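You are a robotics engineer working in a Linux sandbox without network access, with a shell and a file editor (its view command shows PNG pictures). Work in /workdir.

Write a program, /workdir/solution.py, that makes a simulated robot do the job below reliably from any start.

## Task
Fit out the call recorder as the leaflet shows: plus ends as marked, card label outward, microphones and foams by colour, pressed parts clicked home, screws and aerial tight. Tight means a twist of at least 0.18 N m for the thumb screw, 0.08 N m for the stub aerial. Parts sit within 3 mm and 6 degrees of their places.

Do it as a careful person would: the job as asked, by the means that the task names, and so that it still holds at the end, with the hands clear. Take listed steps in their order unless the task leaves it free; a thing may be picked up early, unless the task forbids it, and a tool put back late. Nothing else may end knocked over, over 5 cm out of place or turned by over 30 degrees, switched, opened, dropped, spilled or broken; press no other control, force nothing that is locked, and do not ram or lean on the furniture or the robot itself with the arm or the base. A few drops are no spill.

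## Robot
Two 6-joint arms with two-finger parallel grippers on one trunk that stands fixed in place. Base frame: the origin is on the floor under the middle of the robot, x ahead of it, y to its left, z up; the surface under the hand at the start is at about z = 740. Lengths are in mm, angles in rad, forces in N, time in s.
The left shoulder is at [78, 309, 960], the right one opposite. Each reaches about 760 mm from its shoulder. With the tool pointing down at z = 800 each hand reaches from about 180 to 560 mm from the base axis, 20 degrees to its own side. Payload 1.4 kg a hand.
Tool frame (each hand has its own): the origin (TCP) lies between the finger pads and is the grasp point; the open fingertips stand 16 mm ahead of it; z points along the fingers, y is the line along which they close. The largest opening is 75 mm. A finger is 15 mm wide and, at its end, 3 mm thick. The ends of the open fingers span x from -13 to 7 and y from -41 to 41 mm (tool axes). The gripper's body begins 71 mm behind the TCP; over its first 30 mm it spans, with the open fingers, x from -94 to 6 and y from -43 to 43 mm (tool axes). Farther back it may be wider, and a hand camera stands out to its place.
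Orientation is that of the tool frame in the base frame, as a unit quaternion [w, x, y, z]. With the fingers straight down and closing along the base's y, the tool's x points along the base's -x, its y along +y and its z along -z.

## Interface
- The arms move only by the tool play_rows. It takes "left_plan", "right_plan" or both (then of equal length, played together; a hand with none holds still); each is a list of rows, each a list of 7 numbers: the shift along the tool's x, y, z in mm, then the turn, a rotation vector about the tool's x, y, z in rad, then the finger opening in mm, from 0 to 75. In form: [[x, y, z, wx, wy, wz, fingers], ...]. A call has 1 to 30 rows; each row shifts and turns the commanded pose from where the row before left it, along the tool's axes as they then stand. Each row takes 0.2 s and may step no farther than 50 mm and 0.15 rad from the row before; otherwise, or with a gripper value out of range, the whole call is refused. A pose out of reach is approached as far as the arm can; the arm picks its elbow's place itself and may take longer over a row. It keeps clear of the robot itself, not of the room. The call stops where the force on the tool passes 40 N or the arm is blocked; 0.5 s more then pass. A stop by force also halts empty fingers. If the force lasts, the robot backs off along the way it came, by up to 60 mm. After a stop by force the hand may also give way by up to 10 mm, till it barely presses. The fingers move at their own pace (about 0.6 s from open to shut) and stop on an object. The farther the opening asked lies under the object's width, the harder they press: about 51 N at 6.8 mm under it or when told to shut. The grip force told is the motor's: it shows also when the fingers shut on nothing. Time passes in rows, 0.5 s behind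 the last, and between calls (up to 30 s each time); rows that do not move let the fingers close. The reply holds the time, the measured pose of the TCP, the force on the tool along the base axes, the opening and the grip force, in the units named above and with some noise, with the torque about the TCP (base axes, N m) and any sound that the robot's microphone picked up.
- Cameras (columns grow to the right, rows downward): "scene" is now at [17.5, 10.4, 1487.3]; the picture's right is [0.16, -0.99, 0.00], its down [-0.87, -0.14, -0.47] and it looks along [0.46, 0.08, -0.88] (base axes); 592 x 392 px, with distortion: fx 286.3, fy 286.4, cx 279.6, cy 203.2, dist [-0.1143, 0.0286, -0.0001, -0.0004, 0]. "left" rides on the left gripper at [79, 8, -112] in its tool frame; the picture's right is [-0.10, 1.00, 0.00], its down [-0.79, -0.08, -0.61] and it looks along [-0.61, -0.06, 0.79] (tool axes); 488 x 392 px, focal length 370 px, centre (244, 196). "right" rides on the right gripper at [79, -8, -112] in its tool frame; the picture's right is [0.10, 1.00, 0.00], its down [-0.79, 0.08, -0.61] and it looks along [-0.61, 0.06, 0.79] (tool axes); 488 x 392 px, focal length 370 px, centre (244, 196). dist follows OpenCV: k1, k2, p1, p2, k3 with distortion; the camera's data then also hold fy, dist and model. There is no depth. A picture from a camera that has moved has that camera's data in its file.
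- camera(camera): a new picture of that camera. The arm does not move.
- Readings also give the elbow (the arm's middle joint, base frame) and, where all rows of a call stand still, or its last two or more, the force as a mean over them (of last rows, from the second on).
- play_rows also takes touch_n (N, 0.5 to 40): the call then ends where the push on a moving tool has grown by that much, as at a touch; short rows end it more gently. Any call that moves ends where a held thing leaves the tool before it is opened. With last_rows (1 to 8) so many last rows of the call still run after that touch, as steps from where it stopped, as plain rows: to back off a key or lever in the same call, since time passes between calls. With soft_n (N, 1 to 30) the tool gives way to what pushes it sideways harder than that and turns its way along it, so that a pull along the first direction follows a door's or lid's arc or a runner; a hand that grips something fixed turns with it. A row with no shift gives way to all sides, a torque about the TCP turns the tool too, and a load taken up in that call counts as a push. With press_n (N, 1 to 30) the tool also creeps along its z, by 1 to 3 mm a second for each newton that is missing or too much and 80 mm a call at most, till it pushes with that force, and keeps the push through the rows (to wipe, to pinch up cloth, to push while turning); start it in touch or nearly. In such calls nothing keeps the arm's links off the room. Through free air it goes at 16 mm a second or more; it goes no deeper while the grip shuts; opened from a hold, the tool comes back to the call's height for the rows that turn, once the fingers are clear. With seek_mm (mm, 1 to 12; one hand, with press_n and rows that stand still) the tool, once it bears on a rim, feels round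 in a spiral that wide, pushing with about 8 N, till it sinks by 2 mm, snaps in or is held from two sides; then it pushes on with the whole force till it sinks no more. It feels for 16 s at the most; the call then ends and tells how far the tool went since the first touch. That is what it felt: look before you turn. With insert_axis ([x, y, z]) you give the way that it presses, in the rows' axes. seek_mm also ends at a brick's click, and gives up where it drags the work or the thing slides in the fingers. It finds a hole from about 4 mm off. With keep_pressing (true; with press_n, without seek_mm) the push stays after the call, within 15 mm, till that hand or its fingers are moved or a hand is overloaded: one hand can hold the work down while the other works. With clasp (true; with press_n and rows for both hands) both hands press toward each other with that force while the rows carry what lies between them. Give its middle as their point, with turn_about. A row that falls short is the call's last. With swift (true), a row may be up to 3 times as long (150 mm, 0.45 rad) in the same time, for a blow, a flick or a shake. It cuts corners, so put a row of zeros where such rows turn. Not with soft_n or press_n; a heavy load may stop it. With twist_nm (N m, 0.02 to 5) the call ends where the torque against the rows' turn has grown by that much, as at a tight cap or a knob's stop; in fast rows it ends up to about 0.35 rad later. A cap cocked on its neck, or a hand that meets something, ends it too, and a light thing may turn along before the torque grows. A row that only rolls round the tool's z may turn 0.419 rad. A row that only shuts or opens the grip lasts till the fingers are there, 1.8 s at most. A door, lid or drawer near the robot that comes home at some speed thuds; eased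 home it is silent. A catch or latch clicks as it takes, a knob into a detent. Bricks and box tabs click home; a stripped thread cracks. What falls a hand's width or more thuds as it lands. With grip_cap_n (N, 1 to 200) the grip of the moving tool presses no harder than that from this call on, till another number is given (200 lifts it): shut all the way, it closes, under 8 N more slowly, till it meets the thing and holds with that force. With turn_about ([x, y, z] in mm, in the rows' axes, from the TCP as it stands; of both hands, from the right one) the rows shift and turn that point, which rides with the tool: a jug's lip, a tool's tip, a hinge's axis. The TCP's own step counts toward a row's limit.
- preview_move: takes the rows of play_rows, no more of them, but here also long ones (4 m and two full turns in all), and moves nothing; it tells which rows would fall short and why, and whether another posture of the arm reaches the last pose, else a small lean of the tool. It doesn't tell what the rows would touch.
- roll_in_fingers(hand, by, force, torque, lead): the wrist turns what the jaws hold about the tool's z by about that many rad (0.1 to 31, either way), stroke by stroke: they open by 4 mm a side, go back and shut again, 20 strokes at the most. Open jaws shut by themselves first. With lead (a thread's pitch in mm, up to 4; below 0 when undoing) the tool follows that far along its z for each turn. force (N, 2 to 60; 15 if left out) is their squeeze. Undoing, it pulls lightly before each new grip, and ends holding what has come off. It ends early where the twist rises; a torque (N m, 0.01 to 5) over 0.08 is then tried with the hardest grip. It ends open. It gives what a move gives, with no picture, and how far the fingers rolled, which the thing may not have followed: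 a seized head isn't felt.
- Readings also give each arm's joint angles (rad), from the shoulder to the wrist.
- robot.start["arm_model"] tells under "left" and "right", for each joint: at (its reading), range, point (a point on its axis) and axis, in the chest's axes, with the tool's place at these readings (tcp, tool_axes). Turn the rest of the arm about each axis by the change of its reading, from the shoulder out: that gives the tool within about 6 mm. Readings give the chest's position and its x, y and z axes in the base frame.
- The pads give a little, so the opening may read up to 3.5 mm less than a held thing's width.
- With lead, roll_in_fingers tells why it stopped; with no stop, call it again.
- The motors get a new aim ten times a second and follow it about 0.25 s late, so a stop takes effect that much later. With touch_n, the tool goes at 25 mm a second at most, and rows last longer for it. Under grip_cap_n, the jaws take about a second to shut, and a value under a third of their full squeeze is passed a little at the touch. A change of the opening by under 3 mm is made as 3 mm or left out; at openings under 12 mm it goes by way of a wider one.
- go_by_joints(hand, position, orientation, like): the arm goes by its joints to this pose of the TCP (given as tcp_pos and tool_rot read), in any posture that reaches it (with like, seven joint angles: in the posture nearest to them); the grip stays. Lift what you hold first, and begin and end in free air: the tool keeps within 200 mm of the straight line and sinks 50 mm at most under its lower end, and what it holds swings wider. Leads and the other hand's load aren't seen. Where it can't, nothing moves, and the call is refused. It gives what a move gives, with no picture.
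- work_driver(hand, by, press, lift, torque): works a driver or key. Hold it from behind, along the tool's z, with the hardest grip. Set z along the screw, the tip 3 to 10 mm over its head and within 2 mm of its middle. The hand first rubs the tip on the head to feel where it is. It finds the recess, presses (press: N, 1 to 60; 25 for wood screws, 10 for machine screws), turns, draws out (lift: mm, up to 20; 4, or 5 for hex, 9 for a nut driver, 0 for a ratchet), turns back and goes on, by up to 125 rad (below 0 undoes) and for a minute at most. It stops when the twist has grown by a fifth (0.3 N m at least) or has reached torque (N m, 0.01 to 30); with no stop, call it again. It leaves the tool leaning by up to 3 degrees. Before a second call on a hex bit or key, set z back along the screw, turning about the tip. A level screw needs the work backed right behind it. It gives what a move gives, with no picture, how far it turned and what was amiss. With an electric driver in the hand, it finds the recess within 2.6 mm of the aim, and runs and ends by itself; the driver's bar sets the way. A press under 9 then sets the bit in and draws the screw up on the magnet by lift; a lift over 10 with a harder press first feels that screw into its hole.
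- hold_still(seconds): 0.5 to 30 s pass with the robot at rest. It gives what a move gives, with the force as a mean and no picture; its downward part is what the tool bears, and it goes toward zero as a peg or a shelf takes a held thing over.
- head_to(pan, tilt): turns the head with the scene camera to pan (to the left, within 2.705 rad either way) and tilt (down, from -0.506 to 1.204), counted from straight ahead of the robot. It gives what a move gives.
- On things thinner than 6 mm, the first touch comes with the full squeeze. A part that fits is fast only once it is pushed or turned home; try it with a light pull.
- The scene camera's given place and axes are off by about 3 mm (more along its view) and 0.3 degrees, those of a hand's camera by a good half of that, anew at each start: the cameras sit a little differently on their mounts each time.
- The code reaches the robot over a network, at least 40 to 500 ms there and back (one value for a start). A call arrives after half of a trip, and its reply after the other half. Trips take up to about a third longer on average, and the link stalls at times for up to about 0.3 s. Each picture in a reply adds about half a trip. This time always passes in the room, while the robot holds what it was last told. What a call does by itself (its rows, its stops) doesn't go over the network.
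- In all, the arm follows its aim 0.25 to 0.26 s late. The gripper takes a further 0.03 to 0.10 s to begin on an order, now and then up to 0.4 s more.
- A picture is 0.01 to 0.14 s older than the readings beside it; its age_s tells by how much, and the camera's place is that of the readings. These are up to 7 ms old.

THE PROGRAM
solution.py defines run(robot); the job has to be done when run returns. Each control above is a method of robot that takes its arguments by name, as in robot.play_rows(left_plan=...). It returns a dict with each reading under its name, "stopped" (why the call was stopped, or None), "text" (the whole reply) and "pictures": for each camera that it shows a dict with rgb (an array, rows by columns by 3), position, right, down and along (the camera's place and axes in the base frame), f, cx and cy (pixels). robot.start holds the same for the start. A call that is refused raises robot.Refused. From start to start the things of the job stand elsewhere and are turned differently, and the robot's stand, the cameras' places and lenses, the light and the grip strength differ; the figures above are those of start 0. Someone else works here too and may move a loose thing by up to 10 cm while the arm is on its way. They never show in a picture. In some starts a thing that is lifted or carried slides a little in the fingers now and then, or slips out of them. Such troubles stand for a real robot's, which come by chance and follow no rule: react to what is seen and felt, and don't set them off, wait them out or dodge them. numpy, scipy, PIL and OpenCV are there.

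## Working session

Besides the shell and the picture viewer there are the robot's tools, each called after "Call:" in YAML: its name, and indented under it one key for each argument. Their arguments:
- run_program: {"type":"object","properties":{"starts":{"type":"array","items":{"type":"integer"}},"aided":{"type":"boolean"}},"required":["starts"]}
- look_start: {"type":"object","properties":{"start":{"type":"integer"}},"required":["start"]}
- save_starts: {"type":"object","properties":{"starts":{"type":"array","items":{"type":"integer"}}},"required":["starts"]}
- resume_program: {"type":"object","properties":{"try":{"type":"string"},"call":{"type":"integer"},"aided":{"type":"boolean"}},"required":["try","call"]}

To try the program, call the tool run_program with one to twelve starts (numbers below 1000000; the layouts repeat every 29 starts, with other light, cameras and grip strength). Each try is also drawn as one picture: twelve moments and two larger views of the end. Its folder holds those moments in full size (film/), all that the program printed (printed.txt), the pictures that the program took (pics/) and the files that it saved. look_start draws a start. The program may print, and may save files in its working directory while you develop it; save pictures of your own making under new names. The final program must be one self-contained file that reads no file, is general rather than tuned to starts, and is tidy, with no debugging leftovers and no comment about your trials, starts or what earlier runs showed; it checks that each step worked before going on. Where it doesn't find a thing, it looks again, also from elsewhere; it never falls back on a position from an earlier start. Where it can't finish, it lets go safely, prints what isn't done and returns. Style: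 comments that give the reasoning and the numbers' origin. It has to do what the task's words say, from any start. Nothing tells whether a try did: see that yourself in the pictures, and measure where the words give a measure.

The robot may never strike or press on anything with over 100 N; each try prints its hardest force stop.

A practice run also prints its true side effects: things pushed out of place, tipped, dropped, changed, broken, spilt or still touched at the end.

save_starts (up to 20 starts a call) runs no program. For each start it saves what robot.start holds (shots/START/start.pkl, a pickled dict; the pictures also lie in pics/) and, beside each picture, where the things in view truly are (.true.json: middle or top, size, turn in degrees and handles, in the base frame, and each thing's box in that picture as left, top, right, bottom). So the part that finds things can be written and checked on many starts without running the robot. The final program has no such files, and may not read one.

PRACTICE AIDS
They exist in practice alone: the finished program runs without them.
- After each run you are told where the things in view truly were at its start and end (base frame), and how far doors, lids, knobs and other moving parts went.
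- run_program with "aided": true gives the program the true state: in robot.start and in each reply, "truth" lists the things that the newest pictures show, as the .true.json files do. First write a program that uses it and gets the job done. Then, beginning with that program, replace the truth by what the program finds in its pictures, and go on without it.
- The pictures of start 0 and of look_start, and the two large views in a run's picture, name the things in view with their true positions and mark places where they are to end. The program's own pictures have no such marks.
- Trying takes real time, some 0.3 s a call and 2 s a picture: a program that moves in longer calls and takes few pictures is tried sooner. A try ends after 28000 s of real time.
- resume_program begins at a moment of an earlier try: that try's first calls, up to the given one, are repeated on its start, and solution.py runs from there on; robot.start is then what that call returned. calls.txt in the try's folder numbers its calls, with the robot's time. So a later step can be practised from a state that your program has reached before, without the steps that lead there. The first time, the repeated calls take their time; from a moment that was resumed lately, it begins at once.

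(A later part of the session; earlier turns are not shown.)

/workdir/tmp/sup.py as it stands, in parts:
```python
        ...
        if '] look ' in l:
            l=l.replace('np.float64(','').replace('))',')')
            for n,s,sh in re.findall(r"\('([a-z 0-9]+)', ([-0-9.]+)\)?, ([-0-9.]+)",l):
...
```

View /workdir/tmp/a.png

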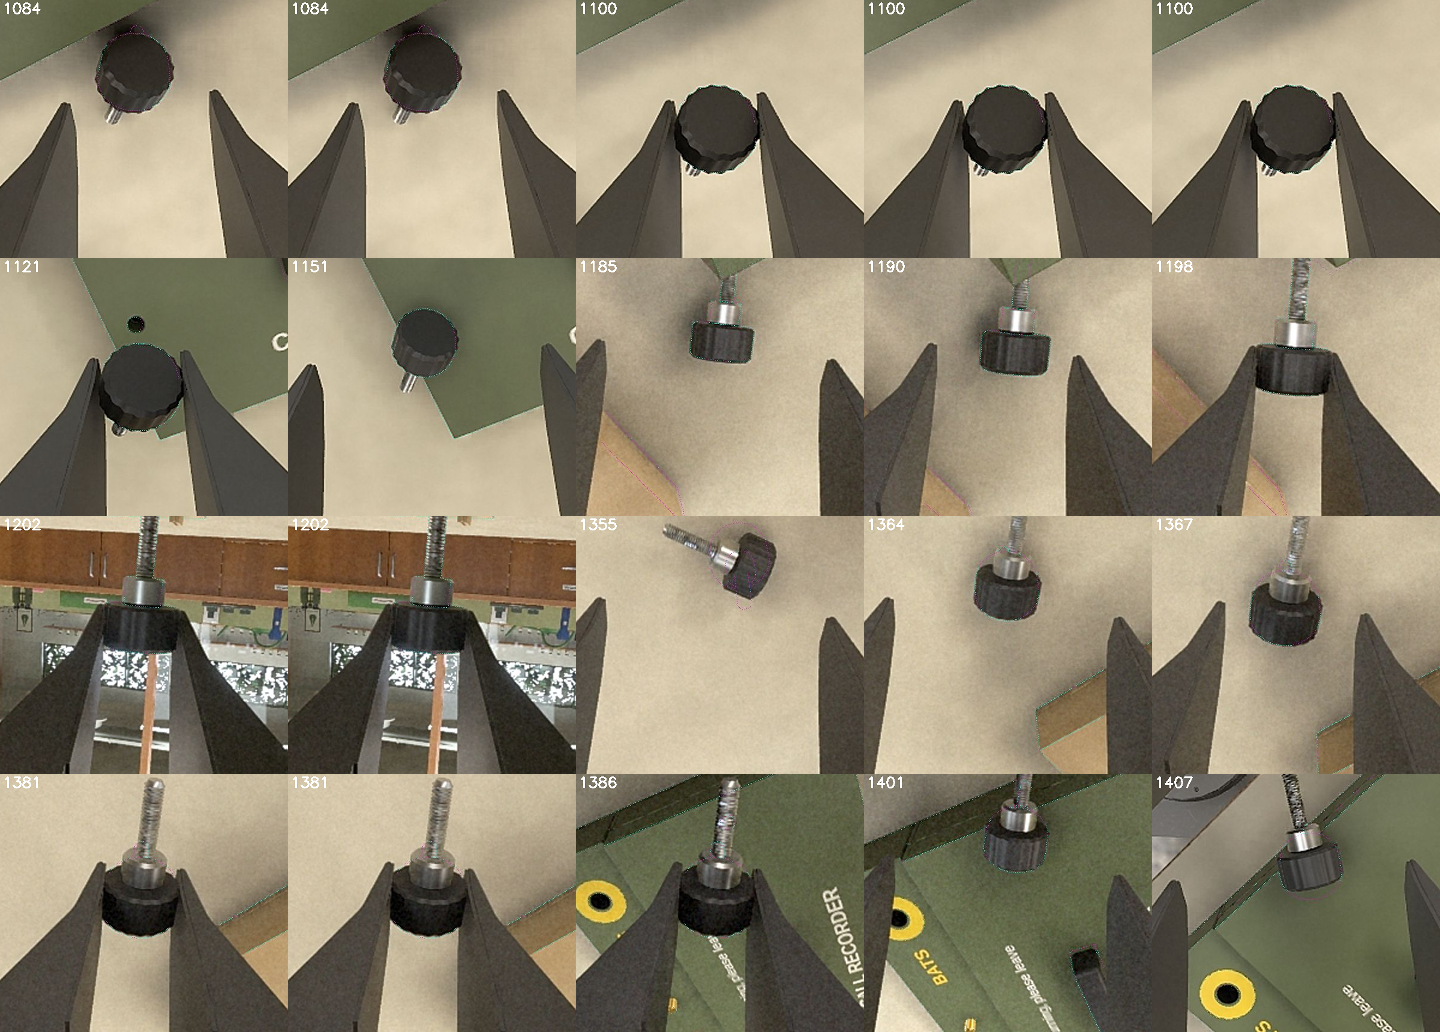

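```bash
cd /workdir; grep " stroke " runs/023_start78/log.txt | sed 's/np.float64//g' | cut -c1-150;  f(){ grep -v "trim \|     move\|still?" runs/$1/log.txt | sed 's/np.float64//g' | awk -F'[][ ]' -v a=$2 -v b=$3 '$2>=a && $2<=b' | cut -c1-190; }; f 023_start78 343 450 | head -40; f 023_start78 880 951; tail -3 runs/023_start78/calls.txt | cut -c1-200;  sed -n '1241p;1345p' runs/023_start78/calls.txt | cut -c1-600
```

```text
[1167 1743]  stroke 0 0.21 [ 7.58 41.96 -6.01 -0.18  0.02 -0.01] [8.3, -3.0, -0.9] 27.4 
[1234 1872]  stroke 0 0.05 [-2.63 -0.08  2.14 -0.01 -0.01 -0.03] [2.9, -1.9, 3.1] 23.8 
[1241 1888]  stroke 1 0.06 [-2.21  0.27  1.92 -0.01 -0.    2.87] [0.0, 0.5, 3.1] 24.1 stopped in row 4 (left hand): the torque grew by the amount aske
[1270 1935]  stroke 0 0.02 [-3.05  0.46  0.27 -0.01 -0.01 -0.05] [2.6, -1.1, 3.8] 23.8 
[1277 1956]  stroke 1 0.1 [-2.98  0.26  1.03 -0.01 -0.01 -0.06] [4.1, -3.1, 4.4] 23.8 
[1286 1980]  stroke 2 0.03 [-1.45  0.08  0.88 -0.01 -0.   -0.06] [2.2, -1.9, 3.6] 24.1 
[1295 2004]  stroke 3 0.04 [-1.87  0.02  3.05 -0.01 -0.01 -0.07] [3.2, -2.2, 3.0] 24.5 
[1301 2024]  stroke 4 0.03 [-2.72  0.58  1.   -0.01 -0.02 -0.06] [2.6, -0.7, 3.9] 24.5 
[1310 2048]  stroke 5 0.03 [-1.8   0.04 -0.1  -0.01 -0.02 -0.06] [4.0, -0.9, 4.9] 24.1 
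[1319 2072]  stroke 6 0.01 [-1.86  0.2   0.14 -0.01 -0.01 -0.06] [3.0, -1.8, 4.6] 23.8 
[1327 2094]  stroke 7 0.07 [-3.76  0.39  0.27 -0.02 -0.02 -0.05] [2.5, -1.2, 5.0] 24.1 
[1336 2118]  stroke 8 0.58 [-1.36  0.23 -1.46 -0.02 -0.01 -0.11] [3.8, -3.8, 4.3] 24.5 
[1345 2137]  stroke 9 0.09 [-2.06  1.32 -3.53 -0.01 -0.    2.95] [0.5, -0.2, 2.0] 23.8 stopped in row 5 (left hand): the torque grew by the amount ask
[343 579] advance card
[346 582] look left [('case', (0.69), (0.47)), ('card', (0.63), (0.44))] ov/0346.jpg
[350 587] look left [('case', (0.7), (0.44))] ov/0350.jpg
[350 587] in hand [ 0.6  -0.38  2.38  0.02  0.03  0.04] case:[-7.   2.1  1.1] card:[-7.1  2.4  3.9]
[355 594] hop [-0.26 -0.13] -> [ 1.79 -2.36 13.17] [2.4, 1.0, 11.7] [1.45 1.13]
[362 604] hop [0.86 0.06] -> [ 2.91 -1.94 13.15] [1.2, 1.0, 11.7] [1.45 1.13]
[368 612] hop [-1.81 -0.03] -> [ 0.92 -2.14 13.52] [1.1, 1.3, 10.9] [1.45 1.13]
[375 621] hop [1.88 0.3 ] -> [ 2.86 -2.95 13.31] [2.8, 0.5, 10.9] [1.45 1.13]
[384 633] hop [-1.    0.16] -> [ 1.3  -1.99 13.28] [1.1, 0.5, 10.3] [1.45 1.13]
[395 648] hop [ 0.2  -0.55] -> [ 2.4  -2.38 13.17] [1.0, 0.1, 11.1] [1.45 1.13]
[401 656] hop [-2.86 -0.32] -> [-0.34 -2.57 13.57] [2.8, -0.7, 11.5] [1.45 1.13]
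[412 671] hop [ 3.03 -0.36] -> [ 5.41 -2.95 13.12] [2.1, 1.5, 9.8] [1.45 1.13]
[418 679] hop [ 1.02 -0.49] -> [ 3.49 -3.68 12.87] [1.3, 0.4, 11.2] [1.45 1.13]
[423 685]    >> stopped in row 3 (left hand): the force on the tool passed its limit at 40 N (the readings are from after the stop); the commanded pose is now the measured one
[424 687] hop [-0.16  2.53] -> [ 1.57  0.72 12.16] [1.6, 0.8, 10.5] [1.45 1.13]
[434 700] hop [-1.97  0.88] -> [-0.7  -1.63 12.97] [2.0, -0.1, 10.9] [1.45 1.13]
[445 715] hop [-1.29 -3.31] -> [ 0.24 -5.45 13.1 ] [1.3, 0.8, 11.7] [1.45 1.13]
[446 716] !! Trying again: the card did not find its way in
[449 721] advance card
[881 1301] advance card
[884 1304] look left [('case', (0.71), (0.49)), ('card', (0.67), (0.49))] ov/0884.jpg
[888 1309] look left [('case', (0.68), (0.43))] ov/0888.jpg
[888 1309] in hand [ 0.   -0.02  1.45  0.02  0.02  0.02] case:[-6.6  1.9  1.2] card:[-6.3  1.8  3.9]
[894 1317] hop [-0.11 -0.08] -> [-0.09 -2.67 11.98] [1.4, 0.4, 10.4] [1.4  1.08]
[898 1322]    >> stopped in row 3 (left hand): the force on the tool passed its limit at 40 N (the readings are from after the stop); the commanded pose is now the measured one
[899 1324] hop [0.84 0.02] -> [ 1.17 -1.97 11.96] [1.1, 0.4, 10.2] [1.4  1.08]
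[905 1332] hop [-0.95  0.03] -> [-0.65 -0.31 11.13] [1.6, -0.2, 9.9] [1.4  1.08]
[915 1345]    >> stopped in row 3 (left hand): the force on the tool passed its limit at 40 N (the readings are from after the stop); the commanded pose is now the measured one
[916 1347] hop [1.29 0.24] -> [ 2.06 -0.36 10.96] [1.2, 1.1, 9.7] [1.4  1.08]
[920 1352] hop [-1.92 -0.01] -> [-0.91 -1.93 12.09] [1.1, 0.4, 10.9] [1.4  1.08]
[925 1359] hop [ 2.51 -0.29] -> [ 3.06 -2.8  12.07] [0.9, 0.9, 10.1] [1.4  1.08]
[929 1364] hop [-0.73  0.7 ] -> [ 0.12 -0.29 11.57] [1.2, 0.7, 9.9] [1.4  1.08]
[936 1374] hop [ 0.34 -0.48] -> [ 1.42 -2.86 12.02] [0.7, -0.6, 11.2] [1.4  1.08]
[942 1382] hop [-2.54  0.05] -> [-2.36  0.02  4.64] [1.1, 0.7, 5.2] [1.4  1.08]
[943 1384]    >> heard: snap
[943 1384] glided [-1.98 -0.22  0.69] [1.5, -1.1, 5.2]
[944 1385] bear 5.33 [ 0.66 -0.34 -0.69] [1.5, 0.0, 5.3] None None
[951 1395] look left [('case', (0.68), (0.55)), ('card', (0.71), (0.9))] ov/0951.jpg
[951 1395] check card True True 1 True [1.61 2.03 0.03] [263.0, 99.0, 762.0] yaw 179.0 tilt 0 [330.0, 53.0, 764.0] yaw -179.0 tilt 0
[951 1395] advance drier
[951 1395] ===== drier drier left 3.9 [ 0.63  0.16 -0.76] [705.0, 384.0, 755.0] yaw 105.0 tilt 0
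1556 2553.4 s hold_still
1557 2560.2 s play_rows
1558 2561.3 s play_rows
1241 1887.9 s play_rows
1345 2136.6 s play_rows
```

```bash
cd /workdir/dev; wc -l p*.py; cat p1_math.py p2_models.py p3_vision.py
```

```text
   168 p1_math.py
   193 p2_models.py
   343 p3_vision.py
   420 p4_arm.py
   346 p5_world.py
   232 p6_plan.py
   346 p7_hands.py
   462 p8_job.py
  2510 total
import copy
import itertools

import cv2
import numpy as np
from scipy.spatial.transform import Rotation

# ---------------------------------------------------------------- geometry
# Poses are 4 x 4 matrices, lengths are in mm and angles in rad.
X, Y, Z = np.eye(3)


def unit(v):
    v = np.asarray(v, float)
    return v / (np.linalg.norm(v, axis=-1, keepdims=True) + 1e-12)


def norm(v):
    return float(np.linalg.norm(v))


def shift(*p):
    T = np.eye(4)
    T[:3, 3] = p if len(p) == 3 else p[0]
    return T


def turn(vector):
    T = np.eye(4)
    T[:3, :3] = cv2.Rodrigues(np.asarray(vector, float))[0]
    return T


def frame(x, z, origin):
    """The pose with this z axis, and its x axis as near to x as can be."""
    z = unit(z)
    y = unit(np.cross(z, x))
    T = shift(origin)
    T[:3, :3] = np.array([np.cross(y, z), y, z]).T
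    return T


def inv(T):
    out = np.eye(4)
    out[:3, :3] = T[:3, :3].T
    out[:3, 3] = -T[:3, :3].T @ T[:3, 3]
    return out


def apply(T, points):
    return np.asarray(points, float) @ T[:3, :3].T + T[:3, 3]


def rotvec(T):
    return Rotation.from_matrix(T[:3, :3]).as_rotvec()


def nudge(x):
    """The pose of a shift x[:3] and a rotation vector x[3:6]."""
    T = turn(x[3:6])
    T[:3, 3] = x[:3]
    return T


def gap(A, B):
    """Shift and turn from pose A to pose B, in A's axes."""
    D = inv(A) @ B
    return np.r_[D[:3, 3], rotvec(D)]


def about(point, x):
    """The motion nudge(x) with its turn about `point`."""
    return shift(point) @ nudge(x) @ shift(-np.asarray(point, float))


def lever(T, origin, point):
    """Maps a small motion about `origin`, in T's axes, to that of `point` in the base's."""
    R = T[:3, :3]
    return np.block([[R, np.cross(R.T, point - origin).T], [np.zeros((3, 3)), R]])


def yaw_of(T):
    return float(np.arctan2(T[1, 0], T[0, 0]))


def wrap(angle):
    return (angle + np.pi) % (2 * np.pi) - np.pi


def circle(radius, centre, n=24):
    a = 2 * np.pi * np.arange(n) / n
    return np.c_[radius * np.cos(a), radius * np.sin(a), np.zeros(n)] + centre


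def square(n):
    """A grid of n by n points between -1 and 1."""
    return np.stack(np.meshgrid(*[np.linspace(-1, 1, n)] * 2), -1).reshape(-1, 2)


class Mesh:
    """Convex coloured faces. Faces that are not 'sure' hide what lies behind
    them, but their edges are not looked for in a picture."""

    def __init__(self):
        self.faces, self.colour, self.sure = [], [], []
        self.stub = 0       # a shorter edge counts as if it were this many px long

    def face(self, points, colour, sure=True):
        self.faces.append(np.asarray(points, float))
        self.colour.append(colour)
        self.sure.append(sure)

    def loft(self, rings, colours, sure=True):
        """Skin over rings (anticlockwise seen from the last one). One colour
        for each band; the two ends come first and last. None leaves it out."""
        rings = np.asarray(rings, float)
        if colours[0] is not None:
            self.face(rings[0][::-1], colours[0], sure)
        for a, b, colour in zip(rings, rings[1:], colours[1:]):
            for i in range(len(a) if colour is not None else 0):
                self.face([a[i - 1], a[i], b[i], b[i - 1]], colour, sure)
        if colours[-1] is not None:
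            self.face(rings[-1], colours[-1], sure)

    def box(self, xs, ys, zs, colour, sure=True):
        (x0, x1), (y0, y1) = sorted(xs), sorted(ys)
        self.loft([[(x0, y0, z), (x1, y0, z), (x1, y1, z), (x0, y1, z)] for z in zs], [colour] * 3, sure)

    def lathe(self, profile, colours, centre=(0, 0), sure=True):
        """A body of revolution from (radius, height) pairs."""
        self.loft([circle(r, (*centre, z)) for r, z in profile], colours, sure)

    def patch(self, xs, ys, z, colour, sure=True):
        (x0, x1), (y0, y1) = sorted(xs), sorted(ys)
        self.face([(x0, y0, z), (x1, y0, z), (x1, y1, z), (x0, y1, z)], colour, sure)

    def done(self, creases=False):
        """Finds the edges. Without `creases` only outlines and borders between
        colours count, since shading is hard to foresee on small round things."""
        self.colour = np.array(self.colour)
        self.points = np.vstack(self.faces)
        self.start = np.cumsum([0] + [len(f) for f in self.faces])
        self.normal = unit([np.cross(f, np.roll(f, -1, 0)).sum(0) for f in self.faces])
        owners = {}
        for k, f in enumerate(self.faces):
            keys = [tuple(p) for p in f.round(3)]
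            for i in range(len(f) if self.sure[k] else 0):
                edge = (self.start[k] + (i - 1) % len(f), self.start[k] + i)
                owners.setdefault(frozenset((keys[i - 1], keys[i])), [edge]).append(k)
        self.edge = np.array([o[0] for o in owners.values()], int).reshape(-1, 2)
        self.sides = np.array([(o[1], o[-1]) for o in owners.values()], int).reshape(-1, 2)
        a, b = self.sides.T
        self.sharp = ((a == b) | (self.colour[a] != self.colour[b])
                      | (creases & ((self.normal[a] * self.normal[b]).sum(1) < 0.8)))
        return self

    def dots(self, step):
        """About one point for each `step` squared of the surface: its place, its
        normal times the area it stands for, and its colour."""
        corners, owner = zip(*[(f[[0, i, i + 1]], k) for k, f in enumerate(self.faces) for i in range(1, len(f) - 1)])
        a, b, c = np.array(corners).transpose(1, 0, 2)
        total = np.cumsum(np.linalg.norm(np.cross(b - a, c - a), axis=1) / 2)
        n = int(total[-1] / step ** 2)
        k = np.searchsorted(total, (np.arange(n) + 0.5) * total[-1] / n)
        s, t = (np.arange(n)[:, None] * r % 1 for r in (0.7548777, 0.5698403))      # spread evenly
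        points = a[k] + np.sqrt(s) * (b[k] - a[k] + t * (c[k] - b[k]))
        face = np.array(owner)[k]
        return points, self.normal[face] * total[-1] / n, self.colour[face]
from p1_math import *

# ------------------------------------------------------------------ models
# Sizes were measured from pictures of the parts, and colours are as they look
# from above once the table's is scaled to MAT's. Each thing's z axis points up as it
# stands or is fitted, from its lowest point; a cell's runs from minus to plus.
TABLE = 740.0
MAT, GREEN, GREY, HOLE, BLACK, STEEL, BRASS, RED, YELLOW, ORANGE, BLUE, WHITE, WOOD, PAPER = range(14)
PAINTS = np.float32([(180, 166, 136), (80, 84, 55), (106, 101, 89), (18, 17, 14), (46, 44, 40), (118, 113, 103),
                     (140, 100, 42), (145, 44, 35), (180, 142, 32), (165, 100, 45), (50, 58, 78), (215, 206, 192),
                     (187, 156, 109), (205, 195, 177)])

# Places in the case: x runs along the deck toward the yellow socket, y toward the deck.
FLOOR, RIM, DECK, LID_TOP = 7.0, 28.0, 40.0, 45.0
CRADLES = [(-56, 2), (-56, -44), (8, 2), (8, -44)]
SLOT, RING, STUD = (66, -46), (66, 2), (0, 60.3)
BOSSES = [(-102.2, -21), (102.2, -21)]
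SOCKETS = {"red": (-85, 60.3), "yellow": (85, 60.3)}
HOLDER = shift(-78, -35, 8.6)       # where the card stands on the board


def slab(xs, ys, zs):
    """A box for the collision test."""
    low, high = np.sort([xs, ys, zs], 1).T
    return shift((low + high) / 2), (high - low) / 2, False


def drum(radius, zs, centre=(0, 0)):
    """An upright cylinder for the collision test."""
    return shift(*centre, np.mean(zs)), np.array([radius, radius, (zs[1] - zs[0]) / 2]), True


class Kind:
    """A sort of thing: how it looks, the room it takes and how it can rest.
    A rest is (tilt of its axis, height of its middle over what it rests on)."""

    def __init__(self, mesh, solids, rests=((0, None),), turns=1, weight=0.0):
        self.mesh, self.solids, self.weight = mesh, solids, weight      # the weight in N, where it matters
        self.soft = False
        self.twin = None            # the turn end for end, where the thing then looks much the same
        self.turns = turns          # how often it looks the same in a full turn; 0 if round
        self.length = mesh.points[:, 2].max()
        self.middle = np.array([0, 0, self.length / 2])
        self.size = np.linalg.norm(mesh.points - self.middle, axis=1).max()
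        self.big = self.size > 100
        self.rests = [(tilt, self.length / 2 if height is None else height) for tilt, height in rests]
        self.tilts = [tilt for tilt, height in rests if tilt or height is None]       # those on a bare top
        self.dots = mesh.dots(self.size / (9 if self.big else 6.5))
        balls = []
        for pose, half, is_round in solids:
            r = min(half.min(), 14)
            lines = [np.linspace(r - h, h - r, int((h - r) / max(r, 8) + 1.8)) for h in half]
            points = np.stack(np.meshgrid(*lines), -1).reshape(-1, 3)
            if is_round:
                points = points[np.hypot(*points[:, :2].T) <= half[0] - r + 0.01] if r == half[0] else \
                    np.vstack([circle(half[0] - r, (0, 0, z), 8) for z in lines[2]])
            balls += [(*p, r) for p in apply(pose, points)]
        self.balls = np.array(balls)


def make_case():
    m = Mesh()
    m.box((-115, 115), (39.7, 81), (2.6, DECK), GREEN)
    m.loft([[(d - 115, d - 81, z), (115 - d, d - 81, z), (115 - d, 38.8 - d, z), (d - 115, 38.8 - d, z)]
            for d, z in ((0, 2.6), (0, RIM), (2.8, RIM), (2.8, FLOOR))], [None, GREEN, GREEN, GREEN, GREY])
    m.lathe([(2.9, DECK), (2.9, 48)], [None, BRASS, BRASS], STUD)
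    m.lathe([(12.9, FLOOR), (12.9, 15.3), (9.9, 15.3), (9.9, FLOOR + 0.1)], [None, BLACK, BLACK, BLACK, GREY], RING)
    m.box((51, 81), (-51.5, -40.5), (FLOOR, 19), GREY, sure=False)
    solids = [slab((-115, 115), (39.7, 81), (0, DECK)), slab((-115, 115), (-81, 39), (0, FLOOR)),
              slab((-115, 115), (-81, -78.2), (0, RIM)), slab((-115, 115), (36, 39), (0, RIM)),
              drum(3, (DECK, 49), STUD), drum(13, (FLOOR, 16), RING), slab((51, 81), (-51.5, -40.5), (FLOOR, 20))]
    for s, colour, boss, socket in zip((-1, 1), (RED, YELLOW), BOSSES, SOCKETS.values()):
        m.box((s * 92.15, s * 112.2), (-30.1, -11.9), (FLOOR, RIM + 0.3), GREEN)
        m.face(circle(3.07, (*boss, RIM + 0.4)), HOLE)
        m.face(circle(14, (*socket, DECK + 0.1), 32), colour)
        m.face(circle(6.1, (*socket, DECK + 0.2)), HOLE)
        solids += [slab((s * 112, s * 115), (-81, 39), (0, RIM)), slab((s * 92, s * 113), (-30, -12), (0, RIM))]
    for x, y in CRADLES:
        m.patch((x + 1.2, x + 12.2), (y - 2, y + 2), FLOOR + 0.1, RED)
        m.patch((x + 4.7, x + 8.7), (y - 5.5, y + 5.5), FLOOR + 0.1, RED)
        for s in (-1, 1):
            m.box((x + s * 26, x + s * 29), (y - 7, y + 7), (FLOOR, 27.7), STEEL, sure=False)
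            for t in (-1, 1):
                m.box((x + s * 16.85, x + s * 22.25), (y + t * 13.65, y + t * 15.65), (FLOOR, 21.1), BLACK)
            solids += [slab((x + s * 25, x + s * 29), (y - 7, y + 7), (FLOOR, 28)),
                       slab((x + s * 17, x + s * 22), (y - 15.6, y + 15.6), (FLOOR, 21))]
    return Kind(m.done(creases=True), solids, weight=8.5)


def make_lid():
    m = Mesh()
    m.box((-115, 115), (-59.9, 59.9), (6, 22.8), GREEN)       # it stands on four tabs, 6 mm high
    m.loft([[(d - 35, d - 7, z), (35 - d, d - 7, z), (35 - d, 7 - d, z), (d - 35, 7 - d, z)]
            for d, z in ((0.3, 22.8), (0.3, 39.3), (1.7, 41))], [None, BLACK, BLACK, BLACK])       # the handle
    for x, _ in BOSSES:
        m.face(circle(3.5, (x, 0, 22.9)), HOLE)
    return Kind(m.done(creases=True), [slab((-115, 115), (-60, 60), (0, 23)), slab((-35, 35), (-7, 7), (23, 41))], weight=2.2)


def make_plank(length, width, height, fittings=()):
    m, boxes = Mesh(), [((-length, length), (-width, width), (0, height)), *fittings]
    for box in boxes:
        m.box(*box, WOOD, sure=box is boxes[0])
    return Kind(m.done(creases=True), [slab(*box) for box in boxes], turns=2)


def make_leaflet():
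    """An A3 sheet on a stand, leaning back by 33 degrees. It is known by its three darkest pictures."""
    lean, m, dark = turn(0.57 * Y), Mesh(), Mesh()
    m.face(apply(lean, [(0, 210, 2), (0, -210, 2), (0, -210, 301), (0, 210, 301)]), PAPER)
    for corners in ([(-77, 14), (-173, 14), (-173, 81), (-77, 81)], [(69, 42), (3, 14), (-19, 53), (45, 76)],
                    [(190, 136), (128, 112), (111, 135), (172, 159)]):
        for mesh in (m, dark):
            mesh.face(apply(lean, [(-0.3, y, z) for y, z in corners]), GREEN)
    kind = Kind(m.done(), [(lean @ shift(20, 0, 150), np.array([25, 212, 158]), False)])
    kind.dots = dark.done().dots(8)
    return kind


def make_card():
    m = Mesh()
    m.box((-11.95, 11.95), (-1, 1), (0, 32), BLUE)
    m.face([(-9.7, -1.1, 14.6), (9.7, -1.1, 14.6), (9.7, -1.1, 29.1), (-9.7, -1.1, 29.1)], WHITE)
    m.stub = 25     # seen on edge, only its 2 mm wide ends tell where it lies in its own plane
    return Kind(m.done(), [slab((-12, 12), (-1.5, 1.5), (0, 32))])


def make_round(profile, colours, drums, rests, steel=None, twin=None):
    """A turned part, maybe with a steel end. Turned over about the height `twin`, it looks much the same."""
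    m = Mesh()
    m.lathe(profile, colours)
    if steel:
        m.lathe(steel, [STEEL] * len(steel) + [None])
    kind = Kind(m.done(), [drum(r, zs) for r, *zs in drums], rests, turns=0)
    kind.twin = twin and about(twin * Z, np.r_[0, 0, 0, 0, np.pi, 0])
    return kind


def make_microphone(colour):
    return make_round([(9.7, 12.2), (10.1, 12.6), (10.1, 31.4), (9.7, 31.8), (7.8, 31.8), (7.8, 63.5), (6.1, 65.2)],
                      [colour] * 5 + [BLACK] * 3, [(5, 0, 12), (10.5, 12, 32), (8, 32, 65)],
                      [(1.64, 10), (0, 20.6)], steel=[(4, 0), (4.9, 1), (4.9, 12.2)])


def make_foam(colour):
    kind = make_round([(13.5, 0), (15.9, 3), (15.9, 28.8), (13.2, 37), (7.5, 39.3), (2, 40)], [colour] * 7,
                      [(16, 0, 40)], [(0, None), (1.57, 16)], twin=19.5)
    kind.soft = True
    return kind


CASE, LID, LEAFLET, CARD = make_case(), make_lid(), make_leaflet(), make_card()
BLOCK = make_plank(120, 60.2, 30)
# The board has sixteen pegs and, at x = -78, the card's holder.
BOARD = make_plank(110, 65, 8.6, [((-93, -63), (-40, -30), (8.6, 21))] + [
    ((x - 3, x + 3), (y - 2, y + 2), (8.6, 13)) for x in (-23, 14, 51, 88) for y in (-46.7, -23.3, 23.3, 46.7)])
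CELL = make_round([(10.8, 0), (12.7, 0), (12.7, 31.6), (12.7, 47.4), (12.5, 48.1), (10.8, 48.1)],
                  [STEEL, BLUE, BLUE, ORANGE, BLUE, BLUE, STEEL], [(13, 0, 48.5)], [(1.571, 13), (0, None)], twin=24)
DRIER = make_round([(8.7, 0), (9.35, 0.7), (9.35, 9.1), (9.35, 20.9), (9.35, 29.3), (8.7, 30)],
                   [WHITE, WHITE, WHITE, ORANGE, WHITE, WHITE, WHITE], [(9.5, 0, 30)], [(0, None), (1.571, 9.5)])
SCREW = make_round([(11.4, 31.8), (12.75, 33.1), (12.75, 44.4), (11.4, 45.8)], [BLACK] * 5,
< truncated lines 340-431 >
...ose[2, :3]
        back = inv(view.pose)
        for k, (mesh, pose) in enumerate(items):
            self.add(mesh, back @ pose, k)
        for mesh, local in view.robot:
            self.add(mesh, local, -2)

    def add(self, mesh, local, owner):
        P = apply(local, mesh.points)
        N = mesh.normal @ local[:3, :3].T
        first = mesh.start[:-1]
        away = (N * P[first]).sum(1)
        uv = self.f * P[:, :2] / np.maximum(P[:, 2:], 5.0) + self.centre
        size = self.near.shape[::-1]
        low = np.clip(np.floor(np.minimum.reduceat(uv, first)), 0, size).astype(int)
        high = np.clip(np.ceil(np.maximum.reduceat(uv, first)) + 1, 0, size).astype(int)
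        shown = (away < -1e-3) & (high > low).all(1) & (np.minimum.reduceat(P[:, 2], first) > 5)
        colour = PAINTS[mesh.colour] * (0.64 + 0.36 * N @ self.up)[:, None]    # the light comes from above
        for k in np.flatnonzero(shown):
            (u0, v0), (u1, v1) = low[k], high[k]
            mask = np.zeros((v1 - v0, u1 - u0), np.uint8)
            corners = (uv[mesh.start[k]:mesh.start[k + 1]] - low[k]) * 16
            cv2.fillConvexPoly(mask, np.rint(corners).astype(np.int32), 1, shift=4)
            a, b, c = N[k] / away[k]
            near = ((np.arange(u0, u1) - self.centre[0]) * (a / self.f)
                    + ((np.arange(v0, v1) - self.centre[1]) * (b / self.f) + c)[:, None])
            near = np.minimum(near, 1 / P[mesh.start[k]:mesh.start[k + 1], 2].min())
            area = np.s_[v0:v1, u0:u1]
            wins = (mask > 0) & (near > self.near[area])
            self.near[area][wins] = near[wins]
            self.owner[area][wins] = owner
            self.rgb[area][wins] = colour[k]
            self.paint[area][wins] = mesh.colour[k]

    def read(self, layer, uv):
        return pixel(layer, uv - self.low)


def pixel(image, uv):
    uv = np.clip(np.rint(uv).astype(int), 0, np.array(image.shape[1::-1]) - 1)
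    return image[uv[..., 1], uv[..., 0]]


def sample(image, uv):
    uv = uv.astype(np.float32)
    return cv2.remap(image, uv[..., 0], uv[..., 1], cv2.INTER_LINEAR, borderMode=cv2.BORDER_REPLICATE)


def likeness(seen, wanted, level, shiny):
    """0..1: how well colour steps `seen` match the steps `wanted` where the picture has the
    brightness `level`. Steel mirrors the room, so at its `shiny` edges any step will do."""
    size, due = np.linalg.norm(seen, axis=-1), np.linalg.norm(wanted, axis=-1)
    cos = np.where(shiny, 0.9, (seen * wanted).sum(-1) / (size * due + 1e-6))
    strong = size ** 2 / (size ** 2 + (0.16 * due + 0.03 * level + 2) ** 2)
    return strong * np.maximum(cos, 0) ** 2


class Outline:
    """Points on the edges of items[index] that a view should show, each with
    the colour step that is to be expected across it."""

    def __init__(self, view, items, index, margin=12, most=450):
        self.view = view
        mesh, pose = items[index]
        local = inv(view.pose) @ pose
        P = apply(local, mesh.points)
        front = (mesh.normal @ local[:3, :3].T * P[mesh.start[:-1]]).sum(1) < 0
        a, b = front[mesh.sides].T
        shown = ((a != b) | (mesh.sharp & a)) & (P[mesh.edge, 2].min(1) > 10)
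        ends, uv = mesh.edge[shown], view.pixels(P)
        span = uv[ends[:, 1]] - uv[ends[:, 0]]
        length = np.clip(np.linalg.norm(span, axis=1), mesh.stub, 600) + 1e-6
        total = np.r_[0, np.cumsum(length)]
        along = np.arange(0.7, total[-1], np.clip(total[-1] / 1500, 1.5, 3))
        k = np.searchsorted(total, along) - 1
        share = ((along - total[k]) / length[k])[:, None]
        self.normal = unit(span[k]) @ [[0, 1], [-1, 0]]
        self.shiny = (mesh.colour[mesh.sides[shown][k]] == STEEL).all(1)
        self.points = (1 - share) * mesh.points[ends[k, 0]] + share * mesh.points[ends[k, 1]]
        seen = apply(local, self.points)
        self.uv = view.pixels(seen)

        drawing = Drawing(view, items, view.window(mesh, pose, margin + 4))
        across = self.uv[:, None] + self.normal[:, None] * np.array([-1.6, 1.6])[:, None]
        tones = drawing.read(drawing.rgb, across) @ OPPONENT.T
        # Shade can undo a small step in brightness, so there the colour counts the more.
        self.stress = np.ones((len(tones), 3), np.float32)
        self.stress[:, 0] = np.clip(np.abs(tones[:, 1, 0] - tones[:, 0, 0]) / (0.42 * tones[..., 0].mean(1)), 0.45, 1) ** 2
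        self.step = (tones[:, 1] - tones[:, 0]) * self.stress
        self.stress[self.shiny], self.step[self.shiny] = 1, (40, 0, 0)
        owner = drawing.read(drawing.owner, across)
        hidden = cv2.dilate((drawing.owner == -2).astype(np.uint8), np.ones((5, 5), np.uint8))
        keep = np.flatnonzero(
            (drawing.read(drawing.near, across).min(1) * (seen[:, 2] - 2.5) < 1) & (owner == index).any(1)
            & (np.linalg.norm(self.step, axis=1) > 12) & (drawing.read(hidden, self.uv) == 0)
            & ((self.uv > 3) & (self.uv < view.size - 4)).all(1) & (pixel(view.blind, self.uv) == 0))
        if len(keep) > most:
            keep = keep[np.linspace(0, len(keep) - 1, most).astype(int)]
        for name in ("shiny", "normal", "points", "uv", "step", "stress"):
            setattr(self, name, getattr(self, name)[keep])
        self.count = len(keep)

    def slide(self, reach, best=3):
        """The likeliest shifts in the picture, within `reach` px, of the outline as a whole."""
        pick = np.s_[::max(1, self.count // 160)]
        stride = 1.0 if reach <= 10 else 2.0
        line = np.arange(-reach, reach + 0.1, stride)
        shifts = np.stack(np.meshgrid(line, line), -1).reshape(-1, 2)
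        soft = cv2.GaussianBlur(self.view.tones, (0, 0), 0.6 * stride)
        at = self.uv[pick] + shifts[:, None]
        a, b = (sample(soft, at + s * stride * self.normal[pick]) for s in (-1.1, 1.1))
        score = likeness((b - a) * self.stress[pick], self.step[pick], (a + b)[..., 0] / 2 * self.stress[pick, 0], self.shiny[pick])
        score = score.mean(1).reshape(len(line), -1)
        peaks = np.flatnonzero(score >= cv2.dilate(score, np.ones((5, 5), np.uint8)))
        peaks = peaks[np.argsort(-score.ravel()[peaks])[:best]]
        return [(float(score.ravel()[k]), shifts[k]) for k in peaks]

    def search(self, reach):
        """Finds up to four edges across each point, to a fraction of a pixel."""
        s = np.arange(-reach - 1.5, reach + 1.6, 0.5)
        at = self.uv[:, None] + self.normal[:, None] * s[:, None]
        side = self.normal[:, None, ::-1] * (0.8, -0.8)
        line = sum(sample(self.view.tones, at + k * side) for k in (-1, 0, 1)) / 3 * self.stress[:, None]
        steps, s = line[:, 4:] - line[:, :-4], s[2:-2]
        shiny = self.shiny[:, None]
        rise = np.where(shiny, np.linalg.norm(steps, axis=-1), (steps * unit(self.step)[:, None]).sum(-1))
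        left, mid, right = rise[:, :-2], rise[:, 1:-1], rise[:, 2:]
        quality = likeness(steps, self.step[:, None], line[:, 2:-2, 0], shiny)[:, 1:-1] * ((mid >= left) & (mid > right))
        exact = s[1:-1] + 0.25 * (right - left) / np.maximum(2 * mid - left - right, 1e-6)
        top = np.argsort(-quality, axis=1)[:, :4]
        self.quality = np.take_along_axis(quality, top, 1)
        self.found = np.clip(np.take_along_axis(exact, top, 1), -reach - 1, reach + 1)

    def offsets(self, local):
        return ((self.view.pixels(apply(local, self.points)) - self.uv) * self.normal).sum(1)

    def match(self, offsets, blur):
        """Each point's miss in px and its weight, taking edges within about `blur` px."""
        miss = offsets[:, None] - self.found
        w = self.quality * np.exp(-0.5 * (miss / blur) ** 2)
        total = w.sum(1) + 1e-9
        return (w * miss).sum(1) / total, total / (total + 0.25)

    def support(self, offsets):
        """The share of the outline that lies on a fitting edge."""
        miss = offsets[:, None] - self.found
        return float((self.quality * np.exp(-0.5 * (miss / 1.1) ** 2)).max(1).mean())


STEPS = np.diag(np.repeat([1e-3, 1e-5], 3))       # for derivatives by differences


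def settle(outline, place, x, prior, blurs):
    """Least squares on edges. place(x) is the outline's pose in the camera's
    frame; x is drawn toward zero with the information matrix `prior`.
    Returns x, the outline's support and the information that it adds."""
    for k, blur in enumerate(blurs):
        now = outline.offsets(place(x))
        if k % 3 == 0:
            J = np.array([(outline.offsets(place(x + d)) - now) / d.sum() for d in STEPS]).T
        miss, weight = outline.match(now, blur)
        # Neighbouring points err together, so each counts for less than its own 0.3 px.
        weight = weight / (1.0 + blur ** 2)
        H = J.T @ (J * weight[:, None])
        x = x - np.linalg.solve(H + prior, J.T @ (weight * miss) + prior @ x)
    return x, outline.support(outline.offsets(place(x))), H


WIDE = (3.5, 3, 2.5, 2, 1.6, 1.3, 1, 1, 0.8)
NARROW = (1.5, 1.2, 1, 0.8, 0.7, 0.7)


def fit(view, moving, others, centre, cov):
    """Moves the first of the items `moving` about `centre` onto the picture's edges, given
    the covariance of that motion; the rest ride on it. Returns as settle()
    does, and the number of the outline's points; or None."""
    pose, back = moving[0][1], inv(view.pose)
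    prior = np.linalg.inv(cov)

    def place(x):
        return back @ about(centre, x) @ pose

    def outline(x, margin=12):
        return Outline(view, [(mesh, about(centre, x) @ T) for mesh, T in moving] + others, 0, margin)

    first = outline(np.zeros(6))
    if first.count < 12:
        return None
    # First the outline is slid about as a whole, also turned a little round the line of sight.
    middle = apply(pose, first.points).mean(0)
    J = np.array([(view.project(apply(about(centre, d), middle)) - view.project(middle)) / 1e-4
                  for d in np.eye(6) * 1e-4]).T
    reach = int(np.clip(3 * np.sqrt(np.linalg.eigvalsh(J @ cov @ J.T)[-1]), 4, 48))
    gain = cov @ J.T @ np.linalg.inv(J @ cov @ J.T + np.eye(2) * 0.25)
    ray = np.r_[0, 0, 0, unit(middle - view.pose[:3, 3])]
    roll = cov @ ray / np.sqrt(ray @ cov @ ray)
    roll -= gain @ J @ roll
    starts = []
    for k in (0, -1.3, 1.3) if abs(roll @ ray) * norm(first.uv.std(0)) > 2.5 else (0,):
        shape = outline(k * roll) if k else first
        if shape.count >= 12:
            starts += [(score * np.exp(-0.01 * (x @ prior @ x)), x) for score, d in shape.slide(reach, 2)
                       for x in [k * roll + gain @ d]]
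    starts.sort(key=lambda s: -s[0])
    best = None
    for score, x in starts[:3]:
        if score < 0.75 * starts[0][0]:
            break
        for blurs, span in ((WIDE, 7), (WIDE[3:], 4), (NARROW, 3))[int(reach <= 8):]:
            shape = outline(x, span)
            if shape.count < 12:
                break
            shape.search(span)
            x, support, H = settle(shape, place, x, prior, blurs)
        else:
            if best is None or support > best[1]:
                best = x, support, H, shape.count
    return best


def misfit(rgb, paint, blur=0.06):
    """How badly a paint explains each pixel. Shade dims a paint; gloss, and
    blur by about the share `blur`, mix the colour of table or wood into it."""
    own, mat = PAINTS[paint], PAINTS[MAT]
    share, spread, mixed = {MAT: (0.95, 0.13, 0), WOOD: (0.9, 0.17, 0), WHITE: (0.85, 0.15, 0.03)}.get(paint, (0.78, 0.2, blur))
    ways = np.array([own * spread, mat * (mixed + 0.02), (PAINTS[WOOD] - mat) * mixed * 1.5])
    cov = ways.T @ ways + np.eye(3) * 3.5 ** 2
    d = (rgb - (share * own + mixed * mat)) @ np.linalg.cholesky(np.linalg.inv(cov)).astype(np.float32)
    return np.log1p(np.minimum(np.einsum("...i,...i", d, d), 50) / 3) + np.float32(np.log(np.linalg.det(cov) / 2e5) / 6)


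class Clues:
    """For each pixel, how much better a paint explains it than the things
    that are known already. This finds things anywhere, to a few mm."""

    def __init__(self, view, items, play):
        self.view, self.play = view, np.ones((2 * play + 1,) * 2, np.uint8)
        smooth = cv2.GaussianBlur(view.rgb, (0, 0), 0.5)
        blur = 0.04 + 0.035 * (view.pose[2, 3] - TABLE) / view.f        # it grows with the size of a pixel
        self.costs = np.array([misfit(smooth, paint, blur) for paint in range(len(PAINTS))])
        self.rest = self.costs[MAT].copy()
        self.near = np.zeros_like(self.rest)
        self.open = (view.blind == 0) & view.table
        self.explain(items)

    def explain(self, items, window=None):
        """Takes known things into account; they may be drawn `play` px off."""
        drawing = Drawing(self.view, items, window)
        (u, v), (h, w) = drawing.low, drawing.near.shape
        area = np.s_[v:v + h, u:u + w]
        for paint in np.unique(drawing.paint):
            there = cv2.dilate((drawing.paint == paint).astype(np.uint8), self.play) > 0
            np.minimum(self.rest[area], self.costs[paint][area], out=self.rest[area], where=there)
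        self.near[area] = np.maximum(self.near[area], drawing.near)
        # The leaflet shows pictures of the very things that are looked for.
        covered = (drawing.owner == -2) | np.isin(drawing.owner, [k for k, (m, _) in enumerate(items) if m is LEAFLET.mesh])
        self.open[area] &= cv2.dilate(covered.astype(np.uint8), np.ones((7, 7), np.uint8)) == 0

    def copy(self):
        twin = copy.copy(self)
        twin.rest, twin.near, twin.open = self.rest.copy(), self.near.copy(), self.open.copy()
        return twin

    def maps(self, kind):
        paints, index = np.unique(kind.dots[2], return_inverse=True)
        return (self.rest - self.costs[paints]) * self.open, index

    def weigh(self, kind, maps, attitude, centres, stride=1):
        """The clues under a thing in this attitude at each of `centres`: their sum
        over its whole area, as a mean, and the share of that area that is in sight."""
        (layers, index), view = maps, self.view
        back = inv(view.pose)
        R = (back @ attitude)[:3, :3]
        centres = apply(back, centres).astype(np.float32)
        area = np.maximum(-unit(centres) @ (kind.dots[1][::stride] @ R.T).T, 0).astype(np.float32)
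        used = area.any(0)
        area, P = area[:, used], centres[:, None] + ((kind.dots[0][::stride][used] - kind.middle) @ R.T).astype(np.float32)
        u, v = (np.rint(P[..., i] / np.maximum(P[..., 2], 1) * view.f + view.centre[i]).astype(np.int32) for i in (0, 1))
        at = np.clip(v, 0, view.size[1] - 1) * view.size[0] + np.clip(u, 0, view.size[0] - 1)
        shown = area * ((u >= 0) & (u < view.size[0]) & (v >= 0) & (v < view.size[1])
                        & self.open.take(at) & (self.near.take(at) * (P[..., 2] - 9) < 1))
        whole = area.sum(1) + 1e-6
        total = (shown * layers.take(at + index[::stride][used] * self.rest.size)).sum(1)
        return total * stride, total / whole, shown.sum(1) / whole
```

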